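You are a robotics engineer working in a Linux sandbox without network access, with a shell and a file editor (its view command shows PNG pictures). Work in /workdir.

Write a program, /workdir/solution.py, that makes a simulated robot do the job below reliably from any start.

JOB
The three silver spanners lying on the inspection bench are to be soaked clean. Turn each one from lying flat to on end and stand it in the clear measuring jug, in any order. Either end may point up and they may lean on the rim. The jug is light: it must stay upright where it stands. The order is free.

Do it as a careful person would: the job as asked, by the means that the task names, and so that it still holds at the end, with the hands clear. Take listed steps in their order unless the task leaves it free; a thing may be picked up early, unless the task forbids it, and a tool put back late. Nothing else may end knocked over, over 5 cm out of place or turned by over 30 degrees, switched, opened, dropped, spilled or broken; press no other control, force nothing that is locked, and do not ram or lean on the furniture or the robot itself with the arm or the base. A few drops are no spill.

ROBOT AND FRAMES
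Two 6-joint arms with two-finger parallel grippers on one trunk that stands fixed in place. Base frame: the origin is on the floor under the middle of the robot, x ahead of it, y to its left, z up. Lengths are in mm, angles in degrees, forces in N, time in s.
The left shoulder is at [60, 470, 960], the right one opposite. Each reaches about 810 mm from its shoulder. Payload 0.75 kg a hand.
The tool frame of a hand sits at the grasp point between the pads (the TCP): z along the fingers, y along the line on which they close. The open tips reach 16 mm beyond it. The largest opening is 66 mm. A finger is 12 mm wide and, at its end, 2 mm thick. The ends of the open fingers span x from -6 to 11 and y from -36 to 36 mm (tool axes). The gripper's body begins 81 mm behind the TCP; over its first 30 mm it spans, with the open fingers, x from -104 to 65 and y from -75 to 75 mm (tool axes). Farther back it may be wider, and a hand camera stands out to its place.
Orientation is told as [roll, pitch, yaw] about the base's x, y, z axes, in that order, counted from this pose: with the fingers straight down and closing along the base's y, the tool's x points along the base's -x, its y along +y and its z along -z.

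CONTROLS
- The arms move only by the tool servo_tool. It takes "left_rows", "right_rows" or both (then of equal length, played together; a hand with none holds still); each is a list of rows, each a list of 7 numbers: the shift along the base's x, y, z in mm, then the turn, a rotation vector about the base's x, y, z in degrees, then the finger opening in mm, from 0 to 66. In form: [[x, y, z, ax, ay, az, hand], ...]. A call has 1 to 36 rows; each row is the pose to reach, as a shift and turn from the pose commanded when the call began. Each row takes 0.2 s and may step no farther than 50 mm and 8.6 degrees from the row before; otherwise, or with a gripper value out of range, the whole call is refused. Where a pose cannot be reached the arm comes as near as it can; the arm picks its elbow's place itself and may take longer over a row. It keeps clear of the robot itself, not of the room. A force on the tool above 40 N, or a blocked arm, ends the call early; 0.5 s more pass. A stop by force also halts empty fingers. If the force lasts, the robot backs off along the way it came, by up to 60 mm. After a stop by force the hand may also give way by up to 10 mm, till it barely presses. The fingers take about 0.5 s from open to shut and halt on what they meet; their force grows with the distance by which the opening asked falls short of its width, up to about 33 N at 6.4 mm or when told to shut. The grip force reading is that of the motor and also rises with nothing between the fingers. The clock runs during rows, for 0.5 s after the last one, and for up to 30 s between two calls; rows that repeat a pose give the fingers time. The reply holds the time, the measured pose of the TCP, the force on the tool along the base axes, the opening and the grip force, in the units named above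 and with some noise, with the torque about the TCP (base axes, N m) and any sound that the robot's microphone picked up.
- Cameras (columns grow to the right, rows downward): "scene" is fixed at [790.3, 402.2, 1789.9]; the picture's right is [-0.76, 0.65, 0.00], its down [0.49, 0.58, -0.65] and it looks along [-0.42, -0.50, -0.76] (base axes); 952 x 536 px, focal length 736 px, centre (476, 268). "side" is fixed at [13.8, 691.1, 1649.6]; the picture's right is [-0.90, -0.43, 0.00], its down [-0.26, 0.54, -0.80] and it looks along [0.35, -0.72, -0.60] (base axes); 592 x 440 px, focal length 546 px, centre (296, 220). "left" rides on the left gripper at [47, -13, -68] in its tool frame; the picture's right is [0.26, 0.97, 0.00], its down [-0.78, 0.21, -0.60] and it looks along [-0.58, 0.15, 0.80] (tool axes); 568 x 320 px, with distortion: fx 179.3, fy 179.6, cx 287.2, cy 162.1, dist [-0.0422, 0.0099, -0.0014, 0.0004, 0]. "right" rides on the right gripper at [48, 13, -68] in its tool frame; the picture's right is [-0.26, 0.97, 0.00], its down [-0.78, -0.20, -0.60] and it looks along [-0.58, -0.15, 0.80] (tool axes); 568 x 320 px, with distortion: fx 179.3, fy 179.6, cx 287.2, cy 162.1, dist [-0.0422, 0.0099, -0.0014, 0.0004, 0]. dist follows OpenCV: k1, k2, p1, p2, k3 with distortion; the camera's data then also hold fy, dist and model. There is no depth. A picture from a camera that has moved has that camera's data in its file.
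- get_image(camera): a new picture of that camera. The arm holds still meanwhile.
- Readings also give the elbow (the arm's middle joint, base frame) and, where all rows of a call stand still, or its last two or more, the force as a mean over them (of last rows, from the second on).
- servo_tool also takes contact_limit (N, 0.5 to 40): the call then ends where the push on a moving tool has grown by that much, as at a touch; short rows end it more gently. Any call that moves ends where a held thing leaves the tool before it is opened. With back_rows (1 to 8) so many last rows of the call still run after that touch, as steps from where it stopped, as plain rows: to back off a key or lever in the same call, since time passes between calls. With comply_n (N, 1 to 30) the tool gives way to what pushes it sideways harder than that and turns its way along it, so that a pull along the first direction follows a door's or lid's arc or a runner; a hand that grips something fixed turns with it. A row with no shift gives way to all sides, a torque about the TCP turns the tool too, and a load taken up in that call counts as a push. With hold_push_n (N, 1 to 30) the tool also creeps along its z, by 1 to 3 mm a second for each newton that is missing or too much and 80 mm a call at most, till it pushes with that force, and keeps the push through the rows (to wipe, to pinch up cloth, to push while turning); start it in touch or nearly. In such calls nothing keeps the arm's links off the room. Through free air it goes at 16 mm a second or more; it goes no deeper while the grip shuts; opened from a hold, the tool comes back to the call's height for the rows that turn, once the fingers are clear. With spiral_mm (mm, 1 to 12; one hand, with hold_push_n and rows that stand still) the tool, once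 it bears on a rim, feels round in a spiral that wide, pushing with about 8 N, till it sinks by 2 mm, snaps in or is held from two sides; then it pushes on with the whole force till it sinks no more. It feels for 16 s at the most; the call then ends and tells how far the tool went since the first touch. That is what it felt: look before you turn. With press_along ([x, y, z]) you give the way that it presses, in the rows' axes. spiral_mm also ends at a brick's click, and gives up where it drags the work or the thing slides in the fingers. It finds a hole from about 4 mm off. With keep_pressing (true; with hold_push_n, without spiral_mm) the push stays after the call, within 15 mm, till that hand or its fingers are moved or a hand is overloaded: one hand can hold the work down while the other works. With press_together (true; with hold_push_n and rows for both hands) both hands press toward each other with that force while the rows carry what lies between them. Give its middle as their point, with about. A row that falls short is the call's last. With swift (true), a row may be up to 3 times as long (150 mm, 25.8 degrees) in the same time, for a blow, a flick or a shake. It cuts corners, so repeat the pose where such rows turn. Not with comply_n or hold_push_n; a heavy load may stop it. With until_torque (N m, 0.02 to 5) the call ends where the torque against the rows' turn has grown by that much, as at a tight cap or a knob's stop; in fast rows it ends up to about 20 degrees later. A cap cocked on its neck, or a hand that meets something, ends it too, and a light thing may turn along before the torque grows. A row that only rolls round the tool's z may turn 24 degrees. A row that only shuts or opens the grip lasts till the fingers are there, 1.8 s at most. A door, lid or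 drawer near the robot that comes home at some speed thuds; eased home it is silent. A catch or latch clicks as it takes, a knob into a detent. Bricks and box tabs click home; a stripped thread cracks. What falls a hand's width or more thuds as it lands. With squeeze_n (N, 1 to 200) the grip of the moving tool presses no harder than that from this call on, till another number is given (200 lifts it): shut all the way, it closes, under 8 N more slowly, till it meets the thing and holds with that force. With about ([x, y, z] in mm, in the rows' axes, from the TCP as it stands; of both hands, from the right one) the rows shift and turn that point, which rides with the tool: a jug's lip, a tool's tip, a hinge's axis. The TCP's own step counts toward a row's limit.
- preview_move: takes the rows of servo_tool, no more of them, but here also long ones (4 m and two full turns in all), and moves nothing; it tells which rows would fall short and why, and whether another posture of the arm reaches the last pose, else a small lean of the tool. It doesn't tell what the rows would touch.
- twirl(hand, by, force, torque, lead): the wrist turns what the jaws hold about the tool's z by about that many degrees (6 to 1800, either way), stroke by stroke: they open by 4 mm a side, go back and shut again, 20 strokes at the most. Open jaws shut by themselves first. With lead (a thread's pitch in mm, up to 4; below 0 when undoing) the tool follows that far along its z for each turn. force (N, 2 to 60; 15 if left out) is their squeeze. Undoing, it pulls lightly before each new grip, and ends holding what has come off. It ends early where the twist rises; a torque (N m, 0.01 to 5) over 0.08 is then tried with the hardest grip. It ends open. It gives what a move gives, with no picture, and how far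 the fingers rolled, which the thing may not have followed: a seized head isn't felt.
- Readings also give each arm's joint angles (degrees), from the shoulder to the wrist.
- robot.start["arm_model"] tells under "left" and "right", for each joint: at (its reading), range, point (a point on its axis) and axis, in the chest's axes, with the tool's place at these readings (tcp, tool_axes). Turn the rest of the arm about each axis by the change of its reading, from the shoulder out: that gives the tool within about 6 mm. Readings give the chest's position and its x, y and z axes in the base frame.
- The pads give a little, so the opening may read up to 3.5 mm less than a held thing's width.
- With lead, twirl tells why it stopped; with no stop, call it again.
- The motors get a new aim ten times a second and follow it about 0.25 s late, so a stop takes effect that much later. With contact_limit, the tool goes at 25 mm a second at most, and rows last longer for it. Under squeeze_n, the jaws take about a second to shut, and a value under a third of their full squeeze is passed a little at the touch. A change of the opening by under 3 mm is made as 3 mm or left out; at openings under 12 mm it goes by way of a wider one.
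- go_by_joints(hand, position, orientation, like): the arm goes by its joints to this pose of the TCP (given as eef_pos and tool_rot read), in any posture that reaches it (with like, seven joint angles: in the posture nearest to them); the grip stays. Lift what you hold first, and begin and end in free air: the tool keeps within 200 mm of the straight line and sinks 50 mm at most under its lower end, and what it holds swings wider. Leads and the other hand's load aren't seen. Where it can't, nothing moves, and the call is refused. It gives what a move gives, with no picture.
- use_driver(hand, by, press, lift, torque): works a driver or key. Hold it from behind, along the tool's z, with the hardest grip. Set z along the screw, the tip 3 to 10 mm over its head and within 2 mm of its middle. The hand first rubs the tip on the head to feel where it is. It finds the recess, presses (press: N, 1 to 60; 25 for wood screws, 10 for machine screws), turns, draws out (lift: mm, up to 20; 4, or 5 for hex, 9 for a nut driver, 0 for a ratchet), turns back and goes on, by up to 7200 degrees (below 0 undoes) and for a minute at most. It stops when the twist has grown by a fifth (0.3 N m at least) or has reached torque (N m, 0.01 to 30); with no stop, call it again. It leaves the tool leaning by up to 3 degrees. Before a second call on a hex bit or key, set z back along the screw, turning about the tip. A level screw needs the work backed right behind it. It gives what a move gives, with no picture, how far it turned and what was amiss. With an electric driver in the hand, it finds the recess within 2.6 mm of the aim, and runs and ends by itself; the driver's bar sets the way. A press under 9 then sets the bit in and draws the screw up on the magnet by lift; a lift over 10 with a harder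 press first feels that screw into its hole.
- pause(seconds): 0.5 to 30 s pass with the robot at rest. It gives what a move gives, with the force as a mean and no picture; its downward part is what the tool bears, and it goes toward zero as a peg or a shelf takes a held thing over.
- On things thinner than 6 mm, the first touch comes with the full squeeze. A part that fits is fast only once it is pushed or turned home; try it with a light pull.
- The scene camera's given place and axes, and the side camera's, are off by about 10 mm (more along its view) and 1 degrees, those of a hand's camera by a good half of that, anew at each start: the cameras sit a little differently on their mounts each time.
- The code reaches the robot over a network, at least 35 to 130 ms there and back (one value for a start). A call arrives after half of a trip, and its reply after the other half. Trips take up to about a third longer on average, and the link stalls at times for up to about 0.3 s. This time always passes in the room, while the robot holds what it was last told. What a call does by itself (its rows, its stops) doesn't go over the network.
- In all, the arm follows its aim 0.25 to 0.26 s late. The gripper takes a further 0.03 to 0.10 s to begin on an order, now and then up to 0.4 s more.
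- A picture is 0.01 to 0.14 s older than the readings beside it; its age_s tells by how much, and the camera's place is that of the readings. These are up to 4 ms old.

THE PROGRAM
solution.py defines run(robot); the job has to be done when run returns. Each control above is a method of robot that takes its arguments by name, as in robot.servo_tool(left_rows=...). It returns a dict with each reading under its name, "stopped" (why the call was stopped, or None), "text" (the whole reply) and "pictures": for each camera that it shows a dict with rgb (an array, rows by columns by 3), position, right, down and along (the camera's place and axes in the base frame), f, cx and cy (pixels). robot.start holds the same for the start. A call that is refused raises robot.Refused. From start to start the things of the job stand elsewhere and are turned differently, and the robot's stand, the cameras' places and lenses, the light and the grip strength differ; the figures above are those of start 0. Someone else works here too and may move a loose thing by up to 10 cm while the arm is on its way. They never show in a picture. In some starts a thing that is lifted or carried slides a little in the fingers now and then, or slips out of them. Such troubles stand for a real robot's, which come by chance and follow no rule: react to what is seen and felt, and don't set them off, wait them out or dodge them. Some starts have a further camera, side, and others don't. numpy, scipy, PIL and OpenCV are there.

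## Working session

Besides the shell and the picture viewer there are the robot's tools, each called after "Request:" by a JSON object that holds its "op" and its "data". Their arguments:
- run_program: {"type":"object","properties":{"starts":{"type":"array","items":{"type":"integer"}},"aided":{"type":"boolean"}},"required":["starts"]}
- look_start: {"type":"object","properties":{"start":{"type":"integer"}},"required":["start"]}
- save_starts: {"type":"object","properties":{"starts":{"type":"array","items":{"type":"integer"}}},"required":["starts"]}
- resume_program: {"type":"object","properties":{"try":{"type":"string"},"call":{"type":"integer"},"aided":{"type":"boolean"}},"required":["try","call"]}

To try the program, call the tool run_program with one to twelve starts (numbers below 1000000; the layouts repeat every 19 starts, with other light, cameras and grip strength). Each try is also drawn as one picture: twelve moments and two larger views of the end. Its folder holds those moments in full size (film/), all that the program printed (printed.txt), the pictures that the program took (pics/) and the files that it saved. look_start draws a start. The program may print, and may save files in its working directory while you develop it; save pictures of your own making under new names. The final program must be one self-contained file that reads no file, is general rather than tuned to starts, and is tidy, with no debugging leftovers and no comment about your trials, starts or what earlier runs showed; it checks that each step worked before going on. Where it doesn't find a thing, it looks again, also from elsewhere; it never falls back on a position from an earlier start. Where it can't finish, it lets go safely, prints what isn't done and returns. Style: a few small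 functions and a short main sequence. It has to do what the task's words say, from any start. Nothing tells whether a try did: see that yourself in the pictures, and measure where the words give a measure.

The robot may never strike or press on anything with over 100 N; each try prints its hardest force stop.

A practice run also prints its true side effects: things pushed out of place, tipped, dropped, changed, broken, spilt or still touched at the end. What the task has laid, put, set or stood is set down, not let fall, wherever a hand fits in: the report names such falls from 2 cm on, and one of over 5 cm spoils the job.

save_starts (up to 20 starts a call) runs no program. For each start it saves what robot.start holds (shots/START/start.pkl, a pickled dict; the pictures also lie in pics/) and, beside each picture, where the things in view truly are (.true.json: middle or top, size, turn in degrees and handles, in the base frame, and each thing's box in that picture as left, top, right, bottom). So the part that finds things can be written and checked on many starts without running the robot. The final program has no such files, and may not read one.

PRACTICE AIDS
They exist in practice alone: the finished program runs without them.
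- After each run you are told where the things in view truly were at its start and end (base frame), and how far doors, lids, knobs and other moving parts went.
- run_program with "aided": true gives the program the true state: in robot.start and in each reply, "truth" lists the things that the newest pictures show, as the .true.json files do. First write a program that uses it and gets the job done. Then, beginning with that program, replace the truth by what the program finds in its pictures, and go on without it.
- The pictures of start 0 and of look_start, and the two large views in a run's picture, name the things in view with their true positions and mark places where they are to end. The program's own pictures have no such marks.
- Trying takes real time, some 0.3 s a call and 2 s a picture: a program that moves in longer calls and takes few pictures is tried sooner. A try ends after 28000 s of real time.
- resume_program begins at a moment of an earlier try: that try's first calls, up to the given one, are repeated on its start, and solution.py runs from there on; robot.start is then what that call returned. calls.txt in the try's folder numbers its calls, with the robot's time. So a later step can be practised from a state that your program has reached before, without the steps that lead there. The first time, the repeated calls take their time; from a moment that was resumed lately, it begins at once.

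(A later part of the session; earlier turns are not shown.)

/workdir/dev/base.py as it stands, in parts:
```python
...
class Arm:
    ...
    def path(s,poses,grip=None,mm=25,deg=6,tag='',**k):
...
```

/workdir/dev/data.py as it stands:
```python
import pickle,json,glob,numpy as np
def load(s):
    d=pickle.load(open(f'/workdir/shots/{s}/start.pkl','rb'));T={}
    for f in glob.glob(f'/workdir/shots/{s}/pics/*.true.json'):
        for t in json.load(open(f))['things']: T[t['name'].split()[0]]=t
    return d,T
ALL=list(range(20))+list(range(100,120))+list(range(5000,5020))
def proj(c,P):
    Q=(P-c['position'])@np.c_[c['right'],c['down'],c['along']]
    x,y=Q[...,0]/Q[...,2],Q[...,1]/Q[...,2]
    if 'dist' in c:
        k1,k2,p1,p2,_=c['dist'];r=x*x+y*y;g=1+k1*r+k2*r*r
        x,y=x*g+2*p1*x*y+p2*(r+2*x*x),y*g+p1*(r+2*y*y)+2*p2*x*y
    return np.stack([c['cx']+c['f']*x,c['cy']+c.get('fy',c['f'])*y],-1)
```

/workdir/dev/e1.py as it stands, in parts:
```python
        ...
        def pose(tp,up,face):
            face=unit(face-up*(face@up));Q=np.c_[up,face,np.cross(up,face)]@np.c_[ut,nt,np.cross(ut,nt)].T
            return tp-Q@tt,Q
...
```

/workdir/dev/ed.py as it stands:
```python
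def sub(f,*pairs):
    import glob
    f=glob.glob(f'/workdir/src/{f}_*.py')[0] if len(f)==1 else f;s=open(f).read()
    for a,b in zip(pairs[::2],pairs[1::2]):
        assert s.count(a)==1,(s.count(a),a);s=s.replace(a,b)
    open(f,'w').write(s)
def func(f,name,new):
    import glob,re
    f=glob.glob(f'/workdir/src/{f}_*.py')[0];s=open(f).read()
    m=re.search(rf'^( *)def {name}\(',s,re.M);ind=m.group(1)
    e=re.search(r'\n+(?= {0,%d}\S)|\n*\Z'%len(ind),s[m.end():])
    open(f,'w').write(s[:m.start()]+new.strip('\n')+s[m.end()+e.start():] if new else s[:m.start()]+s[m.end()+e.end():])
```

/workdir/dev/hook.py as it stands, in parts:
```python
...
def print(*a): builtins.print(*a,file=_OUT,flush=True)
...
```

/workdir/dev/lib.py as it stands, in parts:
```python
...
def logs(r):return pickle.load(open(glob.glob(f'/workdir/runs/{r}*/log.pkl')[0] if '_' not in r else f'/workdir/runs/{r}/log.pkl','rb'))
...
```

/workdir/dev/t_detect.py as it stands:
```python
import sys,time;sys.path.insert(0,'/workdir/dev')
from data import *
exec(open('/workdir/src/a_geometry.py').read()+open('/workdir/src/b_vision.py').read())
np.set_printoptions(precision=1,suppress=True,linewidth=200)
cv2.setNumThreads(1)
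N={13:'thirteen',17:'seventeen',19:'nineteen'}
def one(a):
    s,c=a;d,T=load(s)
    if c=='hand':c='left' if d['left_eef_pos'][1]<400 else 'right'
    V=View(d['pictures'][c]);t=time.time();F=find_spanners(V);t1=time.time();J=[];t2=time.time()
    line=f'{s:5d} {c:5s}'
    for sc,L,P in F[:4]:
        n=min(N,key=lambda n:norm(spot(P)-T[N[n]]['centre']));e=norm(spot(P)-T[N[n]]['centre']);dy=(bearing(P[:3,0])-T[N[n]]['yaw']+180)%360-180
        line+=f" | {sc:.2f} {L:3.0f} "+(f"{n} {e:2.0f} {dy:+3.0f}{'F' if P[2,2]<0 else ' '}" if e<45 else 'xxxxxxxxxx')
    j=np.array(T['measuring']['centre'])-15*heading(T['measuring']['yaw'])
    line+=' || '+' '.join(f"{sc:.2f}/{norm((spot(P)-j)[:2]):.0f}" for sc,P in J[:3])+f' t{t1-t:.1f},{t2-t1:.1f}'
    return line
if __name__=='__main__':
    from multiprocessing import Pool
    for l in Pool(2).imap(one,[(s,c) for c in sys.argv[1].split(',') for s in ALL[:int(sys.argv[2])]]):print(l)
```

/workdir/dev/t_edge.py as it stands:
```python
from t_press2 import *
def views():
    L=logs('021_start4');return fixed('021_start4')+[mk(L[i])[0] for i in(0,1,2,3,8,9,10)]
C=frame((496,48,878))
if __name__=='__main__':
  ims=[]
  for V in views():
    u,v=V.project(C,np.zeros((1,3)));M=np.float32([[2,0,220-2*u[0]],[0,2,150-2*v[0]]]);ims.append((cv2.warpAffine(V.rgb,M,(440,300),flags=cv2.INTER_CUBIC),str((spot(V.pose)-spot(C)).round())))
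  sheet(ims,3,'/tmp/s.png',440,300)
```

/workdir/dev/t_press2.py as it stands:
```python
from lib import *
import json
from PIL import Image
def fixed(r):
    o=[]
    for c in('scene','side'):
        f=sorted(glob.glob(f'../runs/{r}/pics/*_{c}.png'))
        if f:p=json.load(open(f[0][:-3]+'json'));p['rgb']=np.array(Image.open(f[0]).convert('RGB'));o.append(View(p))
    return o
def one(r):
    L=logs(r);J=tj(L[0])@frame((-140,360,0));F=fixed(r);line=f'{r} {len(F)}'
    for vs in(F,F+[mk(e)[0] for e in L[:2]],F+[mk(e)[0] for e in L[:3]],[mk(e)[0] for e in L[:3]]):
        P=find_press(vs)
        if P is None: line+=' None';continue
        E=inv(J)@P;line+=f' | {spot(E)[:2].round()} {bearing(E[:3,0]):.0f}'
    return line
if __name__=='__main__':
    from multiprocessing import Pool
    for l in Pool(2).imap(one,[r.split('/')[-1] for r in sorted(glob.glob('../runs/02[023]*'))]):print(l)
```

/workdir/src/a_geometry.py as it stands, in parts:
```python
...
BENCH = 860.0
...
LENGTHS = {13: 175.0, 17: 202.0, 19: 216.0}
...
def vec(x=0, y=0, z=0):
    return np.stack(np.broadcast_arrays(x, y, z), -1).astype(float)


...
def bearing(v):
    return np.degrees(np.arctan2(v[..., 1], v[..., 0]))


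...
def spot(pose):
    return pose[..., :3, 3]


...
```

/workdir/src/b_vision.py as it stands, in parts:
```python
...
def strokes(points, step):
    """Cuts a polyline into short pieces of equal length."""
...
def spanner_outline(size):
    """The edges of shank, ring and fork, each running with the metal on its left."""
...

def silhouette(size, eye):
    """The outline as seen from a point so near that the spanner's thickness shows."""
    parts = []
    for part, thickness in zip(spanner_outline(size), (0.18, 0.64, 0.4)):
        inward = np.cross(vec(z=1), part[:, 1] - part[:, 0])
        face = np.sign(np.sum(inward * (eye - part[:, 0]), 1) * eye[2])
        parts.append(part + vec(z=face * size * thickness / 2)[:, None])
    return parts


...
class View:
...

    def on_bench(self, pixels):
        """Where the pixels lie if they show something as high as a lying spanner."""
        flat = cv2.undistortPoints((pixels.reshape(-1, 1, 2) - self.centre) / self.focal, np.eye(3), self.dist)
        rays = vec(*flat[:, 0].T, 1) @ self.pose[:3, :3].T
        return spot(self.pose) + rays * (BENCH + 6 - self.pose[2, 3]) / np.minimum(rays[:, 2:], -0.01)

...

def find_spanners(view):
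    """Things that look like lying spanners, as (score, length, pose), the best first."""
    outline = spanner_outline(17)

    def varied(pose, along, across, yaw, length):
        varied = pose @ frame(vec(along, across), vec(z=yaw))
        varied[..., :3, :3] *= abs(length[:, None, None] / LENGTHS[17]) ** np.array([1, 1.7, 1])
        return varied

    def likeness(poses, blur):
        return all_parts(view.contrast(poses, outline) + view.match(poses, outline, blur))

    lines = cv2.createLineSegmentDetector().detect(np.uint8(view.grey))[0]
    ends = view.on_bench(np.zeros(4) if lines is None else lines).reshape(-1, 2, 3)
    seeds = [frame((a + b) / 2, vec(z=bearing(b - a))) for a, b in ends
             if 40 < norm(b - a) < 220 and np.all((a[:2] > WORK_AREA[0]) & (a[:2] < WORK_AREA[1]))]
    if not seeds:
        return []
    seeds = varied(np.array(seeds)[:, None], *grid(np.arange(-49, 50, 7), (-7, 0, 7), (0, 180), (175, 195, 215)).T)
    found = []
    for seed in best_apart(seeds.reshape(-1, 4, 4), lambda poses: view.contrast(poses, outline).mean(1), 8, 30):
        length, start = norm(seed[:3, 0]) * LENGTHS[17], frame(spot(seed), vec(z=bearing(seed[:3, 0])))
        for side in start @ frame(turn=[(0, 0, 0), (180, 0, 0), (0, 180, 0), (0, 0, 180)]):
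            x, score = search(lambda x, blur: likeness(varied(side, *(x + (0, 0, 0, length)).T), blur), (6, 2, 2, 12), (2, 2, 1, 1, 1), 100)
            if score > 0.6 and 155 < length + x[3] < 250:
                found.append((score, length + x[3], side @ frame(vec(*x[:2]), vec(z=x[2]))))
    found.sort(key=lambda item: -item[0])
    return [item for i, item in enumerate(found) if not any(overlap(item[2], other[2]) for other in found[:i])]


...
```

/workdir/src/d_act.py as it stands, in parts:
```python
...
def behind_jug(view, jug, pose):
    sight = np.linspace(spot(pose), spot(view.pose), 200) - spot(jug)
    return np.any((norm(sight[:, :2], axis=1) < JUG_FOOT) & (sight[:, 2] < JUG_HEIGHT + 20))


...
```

View /tmp/s.png

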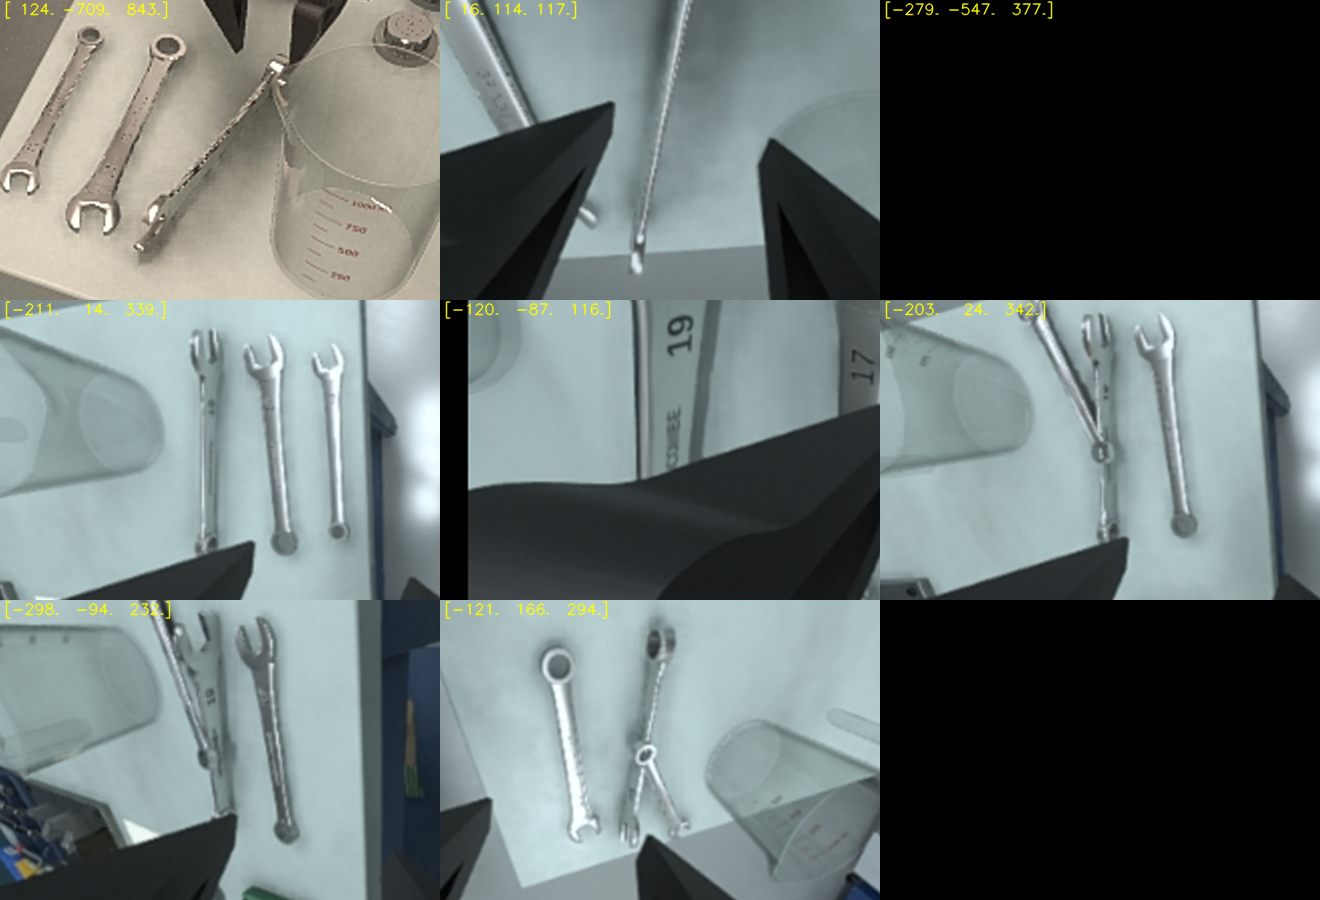

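```bash
cd /workdir && cat > /tmp/e.py <<'E'
import sys;sys.path.insert(0,'/workdir/dev')
from ed import *
sub('b','''def find_spanners(view):
    """Things that look like lying spanners, as (score, length, pose), the best first."""
    outline = spanner_outline(17)
''','''def find_spanners(view, outline):
    """Things on the bench that are shaped like this outline of the middle spanner, as (score, length, pose), the best first."""
''','''def silhouette(''','''def edge_outline(size):
    """The bright upper edge of a spanner that has come to rest on the other one; its faces mirror the bench."""
    cuts = LENGTHS[size] * np.array([-0.45, -0.15, 0.15, 0.45])
    return [np.concatenate([strokes(vec(ends, -2.5 * side, size)[::side], 5) for side in (1, -1)]) for ends in zip(cuts, cuts[1:])]


def silhouette(''','''    def on_bench(self, pixels):
        """Where the pixels lie if they show something as high as a lying spanner."""''','''    def at_height(self, pixels, height):
        """Where the pixels lie if they show something at this height."""''','(BENCH + 6 - self.pose[2, 3])','(height - self.pose[2, 3])',
'''    ends = view.on_bench(np.zeros(4) if lines is None else lines).reshape(-1, 2, 3)
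''','''    rise = outline[0][0, 0, 2]
    ends = view.at_height(np.zeros(4) if lines is None else lines, BENCH + 6 + rise).reshape(-1, 2, 3) - vec(z=rise)
''')
sub('d','find_spanners(view)','find_spanners(view, spanner_outline(17))')
sub('dev/t_detect.py','find_spanners(V)','find_spanners(V,spanner_outline(17))')
E
python3 /tmp/e.py; cd dev; export OMP_NUM_THREADS=1 OPENBLAS_NUM_THREADS=1; cat > t_edge2.py <<'E'
from t_edge import *
def neg(a):
    r,i=a;e=logs(r)[i];V,W=mk(e);o=[]
    for k,ol in enumerate((spanner_outline(17),edge_outline(17))):
      for s,l,P in find_spanners(V,ol):
        d=min(norm(spot(P)-t['centre'])+999*(t['centre'][2]>880) for n,t in e['truth'].items() if n in N.values())
        if not(W.standing and behind_jug(V,W.jug,P)):o.append((k,d<55,s,l,*spot(inv(tj(e))@P)[:2]))
    return o
if __name__=='__main__':
    for V in views():print([f'{s:.2f} {l:.0f} {(spot(P)-spot(C))[:2].round()} {bearing(P[:3,0])%180:.0f}' for s,l,P in find_spanners(V,edge_outline(17))])
    from multiprocessing import Pool
    R=[r.split('/')[-1] for r in sorted(glob.glob('../runs/02[23]*'))];J=[(r,i) for r in R for i,e in enumerate(logs(r)) if e['who'].endswith(('choose','survey'))]
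    A=np.array(sum(Pool(2).map(neg,J),[]));np.set_printoptions(precision=2);print(len(J))
    print('true flat',np.percentile(A[(A[:,0]==0)&(A[:,1]==1),2],[2,5,10,25,50]));print(A[A[:,1]==0][:,[0,2,3,4,5]].round(2).tolist())
E
time python3 t_edge2.py
```

```text
['0.72 157 [-2. 22.] 76', '0.71 191 [ 281. -188.] 0', '0.67 212 [-131.   -9.] 90']
['0.94 159 [-1.  3.] 75', '0.71 169 [-120. -149.] 58', '0.60 192 [199. -62.] 136']
['0.90 166 [ 119. -525.] 51', '0.73 211 [ 244. -217.] 180', '0.68 206 [  37. -354.] 179']
['1.06 207 [-150.   96.] 88', '0.98 155 [-111.   21.] 87', '0.91 208 [-62.   6.] 81', '0.63 177 [-281.  133.] 90']
['0.66 228 [-127.   24.] 88']
['0.98 185 [-167.   58.] 88', '0.89 200 [-80.  -2.] 82', '0.73 210 [123. 252.] 52']
['0.80 187 [-93. 269.] 88', '0.73 244 [164. 255.] 45', '0.70 190 [-79. -11.] 83']
['0.88 174 [-82.   8.] 86', '0.72 181 [195. -43.] 150', '0.64 215 [-270.    2.] 3']
160
true flat [0.66 0.71 0.75 0.87 0.97]
[[1.0, 0.72, 206.16, -89.52, 113.14], [1.0, 0.78, 207.11, -250.39, 324.21], [1.0, 0.71, 225.34, -265.62, 559.17], [1.0, 0.74, 185.01, -53.27, 193.14], [1.0, 0.61, 209.16, -153.22, -94.25], [1.0, 0.76, 217.36, -277.32, 2.42], [1.0, 0.9, 175.76, 102.78, 268.66], [1.0, 0.61, 222.48, -121.56, -105.42], [1.0, 0.74, 177.02, -325.01, -5.11], [1.0, 0.73, 220.08, -22.01, 357.02], [1.0, 0.92, 161.93, -270.32, 23.37], [1.0, 0.79, 172.25, 89.0, -50.33], [1.0, 0.97, 166.66, 81.0, 307.26], [1.0, 0.66, 241.02, -377.17, 233.2], [1.0, 0.87, 174.6, 100.92, -393.31], [1.0, 0.86, 171.13, 8.57, -133.53], [1.0, 0.78, 222.27, 233.2, -116.84], [1.0, 0.73, 192.47, 40.88, -226.69], [1.0, 0.64, 191.65, 225.56, 369.47], [1.0, 0.92, 176.79, -389.42, 82.4], [1.0, 0.8, 186.29, -287.68, 25.81], [1.0, 0.83, 182.33, 235.6, -86.36], [1.0, 0.78, 173.4, 56.86, -106.91],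 [1.0, 0.69, 177.07, 104.16, -131.25], [1.0, 0.73, 183.44, -2.44, 397.45], [1.0, 0.81, 189.56, 236.86, -85.26], [1.0, 0.65, 214.95, -46.86, -218.0], [1.0, 0.92, 193.73, 27.19, 420.88], [1.0, 0.9, 161.44, -235.38, -5.39], [1.0, 0.84, 201.08, -248.87, 151.89], [1.0, 0.7, 155.22, -129.58, 676.43], [1.0, 0.88, 197.54, 349.42, -438.01], [1.0, 0.87, 188.79, -302.56, 92.82], [1.0, 0.63, 203.81, -31.11, -103.07], [1.0, 0.85, 159.89, -5.67, 397.67], [1.0, 0.9, 210.25, -113.33, 66.56], [1.0, 0.8, 164.26, -226.08, 173.49], [1.0, 0.76, 161.9, 209.33, 293.42], [1.0, 0.68, 167.67, 111.03, 329.15], [1.0, 0.87, 166.95, 95.68, -135.91], [1.0, 0.66, 207.61, -157.04, 51.48], [1.0, 0.62, 159.99, 109.23, 323.52], [1.0, 0.88, 206.63, -113.09, 59.26], [1.0, 0.84, 161.49, -239.52, 145.55], [1.0, 0.77, 162.31, 225.0, 284.43], [1.0, 0.68, 171.2, 110.61, 329.2], [1.0, 0.74, 162.86, 231.28, 257.01], [1.0, 0.67, 159.1, 111.85, 324.15], [1.0, 0.87, 176.56, -131.43, 55.53], [1.0, 0.85, 156.34, 121.53, 329.65], [1.0, 0.74, 160.25, 224.46, 289.14], [1.0, 0.61, 173.6, -206.66, 205.2], [1.0, 0.82, 155.3, 119.48, 324.87], [1.0, 0.75, 166.08, 224.9, 278.18], [1.0, 0.64, 216.4, -166.18, 121.64], [1.0, 0.64, 159.44, 114.58, 233.77], [1.0, 0.89, 193.06, -113.89, 50.84], [1.0, 0.82, 156.78, 115.29, 330.07], [1.0, 0.81, 163.43, -237.85, 145.78], [1.0, 0.68, 155.63, 226.21, 286.91], [1.0, 0.9, 172.43, -28.83, 142.76], [1.0, 0.78, 162.95, 223.35, 276.25], [1.0, 0.76, 158.6, 121.48, 325.0], [1.0, 0.82, 159.34, 118.6, 328.83], [1.0, 0.79, 200.6, -120.61, 57.94], [1.0, 0.76, 160.93, 224.44, 285.62], [1.0, 0.71, 165.81, -210.74, 197.3], [1.0, 0.68, 211.11, -170.67, 111.17], [1.0, 0.66, 157.96, 111.33, 325.05], [1.0, 0.75, 173.47, -237.94, 145.37], [1.0, 0.74, 158.5, 128.62, 329.67], [1.0, 0.68, 157.46, 209.51, 290.3],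 [1.0, 0.65, 226.99, -302.31, -29.07], [1.0, 0.72, 170.97, 118.97, 325.45], [1.0, 0.67, 216.53, -170.47, 120.91], [1.0, 0.76, 245.05, 28.37, -129.66], [1.0, 0.79, 187.88, 92.71, -444.91], [1.0, 0.69, 174.53, -150.57, -211.93], [1.0, 0.95, 204.38, -263.31, 133.75], [1.0, 0.8, 176.99, 19.26, 302.33], [1.0, 0.66, 169.76, -388.31, 185.18], [1.0, 0.97, 198.09, 204.31, -165.6], [1.0, 0.82, 187.48, -284.5, 93.36], [1.0, 0.86, 195.81, -288.08, 84.13], [0.0, 0.71, 235.25, 98.29, 204.46], [1.0, 0.85, 178.78, -294.85, 16.06], [1.0, 0.7, 196.44, -489.96, -129.15], [1.0, 0.7, 171.17, -348.49, 41.7], [1.0, 0.89, 216.79, -413.5, -304.25], [1.0, 0.87, 164.6, -3.32, -144.0], [1.0, 0.69, 177.88, -57.35, -242.8], [1.0, 0.77, 191.8, -273.29, 173.43], [1.0, 0.68, 240.71, -423.63, -268.71], [1.0, 0.74, 194.62, -288.77, 201.65], [1.0, 0.71, 180.01, -369.67, 88.72], [1.0, 0.78, 192.29, -356.57, 80.48], [1.0, 0.74, 187.78, -284.5, 197.28], [1.0, 0.61, 159.46, -439.97, 181.19], [1.0, 0.94, 237.79, 207.12, -583.68], [1.0, 0.74, 175.98, -391.7, 38.07], [1.0, 1.28, 198.02, 630.2, 102.55], [1.0, 0.77, 161.32, 514.75, 124.27], [1.0, 0.95, 162.4, 515.48, -36.74], [1.0, 0.88, 155.29, 538.21, -350.45], [1.0, 0.68, 181.45, 470.48, -214.74], [1.0, 0.98, 168.55, -0.85, 156.24], [1.0, 0.77, 182.88, -3.81, 314.91], [1.0, 0.93, 162.33, 514.04, -39.93], [1.0, 0.88, 155.02, 542.52, -366.0], [1.0, 0.69, 168.02, 477.58, -213.03], [1.0, 0.79, 156.92, 535.61, 125.81], [1.0, 1.03, 242.28, 670.89, -62.32], [1.0, 0.89, 200.34, 239.48, -143.49], [1.0, 0.82, 156.53, 30.84, 287.22], [1.0, 0.8, 172.09, -101.08, 401.64], [1.0, 0.78, 162.07, -35.84, 205.93], [1.0, 0.99, 160.54, -0.78, 174.47], [1.0, 0.63, 157.96, 379.09, 641.2], [1.0, 0.95, 158.69, 517.01, -32.23], [1.0, 0.86, 164.66, 549.41, -359.06], [1.0, 0.64, 195.89, 409.53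, -239.75], [1.0, 1.2, 183.21, 634.89, 91.14], [1.0, 0.85, 232.69, 418.32, 658.51], [1.0, 0.77, 165.95, 523.62, 122.02], [1.0, 0.63, 219.81, 455.0, 42.83], [1.0, 0.84, 219.23, -78.32, 292.98], [1.0, 0.75, 177.04, -9.62, 310.21], [1.0, 0.92, 189.17, 247.18, -102.98], [1.0, 0.89, 207.92, 248.88, -135.35], [1.0, 0.88, 169.32, 108.61, -140.28], [1.0, 0.99, 166.27, -298.57, 247.76], [1.0, 0.9, 197.52, -191.17, 584.91], [1.0, 0.66, 235.13, -470.25, 651.15], [1.0, 0.76, 247.31, 124.95, -44.42], [1.0, 0.91, 219.18, -652.9, 327.34], [1.0, 0.86, 193.69, -241.67, 687.64], [1.0, 0.63, 180.13, -372.2, -26.85], [1.0, 0.84, 182.14, 130.61, 225.88], [1.0, 0.69, 212.36, -396.44, 39.25], [1.0, 0.84, 208.6, 207.64, -211.57], [1.0, 0.72, 246.19, -274.58, 92.05], [1.0, 0.85, 194.51, 76.61, -164.43], [1.0, 0.85, 176.55, -359.04, 592.88], [1.0, 0.85, 209.22, -286.24, 563.03], [1.0, 0.74, 248.52, -472.8, 712.88], [1.0, 0.86, 227.14, 221.34, 306.62], [1.0, 0.71, 207.51, 112.72, -7.13], [1.0, 0.86, 159.08, 11.59, -72.73], [1.0, 0.85, 190.82, 309.41, 0.23], [1.0, 0.81, 165.99, -21.54, -367.29], [1.0, 0.66, 235.1, 351.8, -164.42], [1.0, 0.63, 196.23, -99.37, -327.0], [1.0, 0.61, 191.34, 39.89, -223.68], [1.0, 0.73, 199.06, 38.94, 243.68], [1.0, 0.66, 166.18, -267.89, 122.27], [1.0, 0.64, 201.24, 1.01, -277.88], [1.0, 0.65, 177.74, 163.06, -376.32], [1.0, 1.02, 214.99, 329.54, -218.3], [1.0, 0.92, 174.57, -59.15, -123.13], [1.0, 0.94, 195.09, 358.82, -231.72], [1.0, 1.12, 185.96, 290.48, -156.57], [1.0, 0.82, 215.14, 362.14, -91.11], [1.0, 0.97, 165.43, 306.61, -419.88], [1.0, 0.93, 179.38, 343.11, -199.03], [1.0, 0.81, 183.93, 181.08, -490.22], [1.0, 0.8, 248.99, 295.97, -121.01], [1.0, 0.74, 187.44, 132.42, -203.58], [1.0, 0.97, 155.81, -257.86, -14.52], [1.0, 0.84, 160.52, -248.35, 141.69], [1.0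, 0.84, 237.1, -258.05, 436.33], [1.0, 0.8, 161.86, -256.33, 7.19], [1.0, 0.74, 197.36, -305.9, 428.01], [1.0, 0.65, 236.22, -303.33, 217.0], [1.0, 0.78, 157.46, 76.13, -201.26], [1.0, 0.83, 177.55, 327.64, 552.87], [1.0, 0.76, 158.71, 49.11, 403.75], [1.0, 0.66, 193.89, 275.77, 93.92], [1.0, 0.85, 162.73, -300.67, -262.19], [1.0, 0.81, 213.92, 223.48, 281.74], [1.0, 0.77, 191.95, -253.98, 673.57], [1.0, 0.61, 222.56, 34.65, -110.39], [1.0, 0.9, 195.02, 137.49, 274.64], [0.0, 0.61, 239.4, 133.35, 198.09], [1.0, 0.84, 159.8, -248.19, 75.35], [1.0, 0.78, 185.24, -301.98, 74.19], [1.0, 0.9, 204.2, -208.81, 775.47], [1.0, 0.79, 182.4, 294.34, 73.0], [1.0, 0.71, 202.66, 205.61, -185.54], [1.0, 0.7, 233.53, 224.41, -280.85], [1.0, 0.69, 176.02, 11.09, -261.94], [1.0, 0.73, 163.61, 54.94, 375.82], [1.0, 0.72, 168.36, 209.15, 366.39], [1.0, 0.72, 186.92, -89.67, 112.99], [1.0, 0.87, 176.8, -248.65, 295.21], [1.0, 0.71, 162.9, -96.86, 107.18], [1.0, 0.71, 231.82, -267.16, 564.67], [1.0, 0.61, 246.03, -152.88, -89.15], [1.0, 0.94, 170.46, 51.39, 238.89], [1.0, 0.69, 240.9, 32.19, -101.25], [1.0, 0.77, 234.31, -281.33, 18.59], [1.0, 0.73, 247.06, 75.35, 115.65], [1.0, 0.69, 209.71, -157.75, -110.29], [1.0, 0.79, 247.44, -293.56, 73.04], [1.0, 0.83, 188.28, 274.15, -58.15], [1.0, 0.69, 209.64, -14.59, -193.47], [1.0, 0.75, 166.49, 20.68, 391.95], [1.0, 0.7, 177.2, 226.54, 369.41], [1.0, 0.82, 181.39, -319.53, -236.5], [1.0, 0.79, 187.62, 302.74, 32.55], [1.0, 0.79, 160.82, -151.1, 105.1], [1.0, 0.77, 191.58, 80.82, 357.22], [1.0, 0.72, 173.27, -210.33, 387.21], [1.0, 0.63, 170.59, -260.87, 506.78], [1.0, 0.79, 248.0, 184.98, 14.57], [1.0, 1.06, 161.18, 203.33, 274.31], [1.0, 0.62, 203.79, -289.25, 52.27], [1.0, 0.73, 158.65, 103.96, 417.68], [1.0, 0.67, 192.57, 300.52, -43.51], [1.0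, 0.6, 220.36, 43.08, 645.98], [1.0, 0.86, 182.28, 76.04, -159.26], [1.0, 0.73, 158.2, 124.4, -424.09], [1.0, 0.94, 173.8, -272.52, 478.16], [1.0, 0.9, 248.32, 128.07, 668.13], [1.0, 0.69, 245.58, 113.88, 315.38], [1.0, 0.84, 200.95, 200.84, 214.79], [1.0, 0.78, 168.32, -181.08, 321.08], [1.0, 0.83, 203.07, -29.05, -196.52], [1.0, 0.64, 179.34, -159.46, -234.8], [1.0, 0.76, 239.49, -253.0, 37.61], [1.0, 0.74, 179.46, -339.42, 107.39], [1.0, 0.88, 196.8, 117.32, 641.97], [1.0, 0.71, 211.95, -263.64, -13.93], [1.0, 0.67, 190.18, 71.72, 222.6], [1.0, 1.0, 194.75, 87.59, 736.99], [1.0, 0.76, 198.27, -30.01, -132.12], [1.0, 0.64, 215.28, 55.06, 366.2], [1.0, 0.88, 157.09, -44.86, -167.01], [1.0, 0.87, 246.07, -121.48, 668.05], [1.0, 0.8, 231.54, 203.55, 658.91], [1.0, 0.68, 202.39, 254.17, 265.48], [1.0, 0.87, 156.86, -114.19, -169.65], [1.0, 0.79, 166.74, 242.57, -625.56], [1.0, 0.75, 169.02, 128.22, -533.99], [1.0, 0.72, 169.59, 72.28, -249.84], [1.0, 0.62, 160.41, -162.86, -351.85], [1.0, 0.61, 230.67, 116.76, -436.17], [1.0, 0.8, 211.51, -21.99, -164.4], [1.0, 0.72, 209.13, 308.71, -173.42], [1.0, 0.68, 169.16, -264.45, 122.77], [1.0, 1.01, 166.24, 343.53, -143.67], [1.0, 0.87, 186.07, 283.44, -172.29], [1.0, 0.67, 199.64, -364.28, -323.24], [1.0, 0.99, 243.35, 166.15, 689.88], [1.0, 0.94, 162.53, 104.1, 271.59], [1.0, 0.86, 192.79, -275.51, 716.38], [1.0, 0.68, 245.16, -174.08, 106.63], [1.0, 0.74, 219.18, -40.04, 109.12], [1.0, 0.64, 173.73, -373.19, 51.01], [1.0, 0.77, 186.42, -372.64, 56.91], [1.0, 0.75, 192.99, -411.62, -145.82], [1.0, 0.69, 219.6, 48.24, -59.32], [1.0, 1.01, 160.8, 131.72, 252.99], [1.0, 0.81, 184.7, -361.81, -302.79], [1.0, 0.75, 160.67, 1.56, -233.81], [1.0, 0.68, 213.25, 120.05, -165.44], [1.0, 1.06, 244.01, -124.4, 671.64], [1.0, 0.88, 246.55, 201.64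, 678.5], [1.0, 0.74, 232.84, 28.54, -130.05], [1.0, 0.79, 182.01, 92.38, -437.14], [1.0, 0.66, 171.9, -150.67, -212.03], [1.0, 0.8, 235.18, 242.95, -166.64], [1.0, 0.85, 215.01, 215.06, -149.06], [1.0, 0.73, 184.91, -266.15, 97.93], [1.0, 0.64, 176.85, -407.85, 10.97], [1.0, 0.76, 166.63, 77.11, -11.18], [1.0, 0.71, 166.46, 159.22, -192.78], [1.0, 0.85, 212.44, -279.57, 110.86], [1.0, 1.0, 173.75, -68.08, -142.94], [1.0, 0.79, 224.58, -51.5, -380.53], [1.0, 0.67, 212.16, -99.01, -327.51], [1.0, 0.87, 222.56, -404.95, -352.36], [1.0, 0.77, 195.2, -364.63, -276.23], [1.0, 0.7, 167.44, -304.85, 32.07], [1.0, 0.77, 166.06, 239.9, -66.63], [1.0, 0.67, 198.83, 9.63, -309.39], [1.0, 0.66, 225.97, 93.27, -169.25], [1.0, 0.81, 172.02, -296.37, 21.5], [1.0, 0.74, 204.38, -233.52, 336.77], [1.0, 0.67, 232.21, -303.92, 182.85], [1.0, 0.9, 163.47, 44.33, -451.35], [1.0, 0.68, 161.77, 83.34, -216.44], [1.0, 0.65, 224.32, -65.33, -313.14], [1.0, 0.84, 158.63, 255.84, -66.32], [1.0, 0.94, 187.56, -266.38, -24.68], [1.0, 0.87, 180.1, -312.24, 231.98], [1.0, 0.87, 192.83, -328.75, 68.4], [1.0, 0.76, 189.66, -292.33, 7.86], [1.0, 0.88, 175.18, 42.93, -448.02], [1.0, 0.65, 192.43, -13.43, -308.89], [1.0, 0.64, 219.06, 156.55, -300.72], [1.0, 0.81, 160.92, 244.86, -66.74], [1.0, 0.73, 192.19, -252.73, 198.98], [1.0, 0.73, 216.99, 8.95, 80.47], [1.0, 0.89, 247.33, -301.01, 390.03], [1.0, 0.8, 194.48, -287.7, 228.53], [1.0, 0.71, 171.25, -283.23, -0.7], [1.0, 0.75, 204.08, 18.48, 125.84]]
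real	2m9.531s
user	4m7.414s
sys	0m1.489s
```

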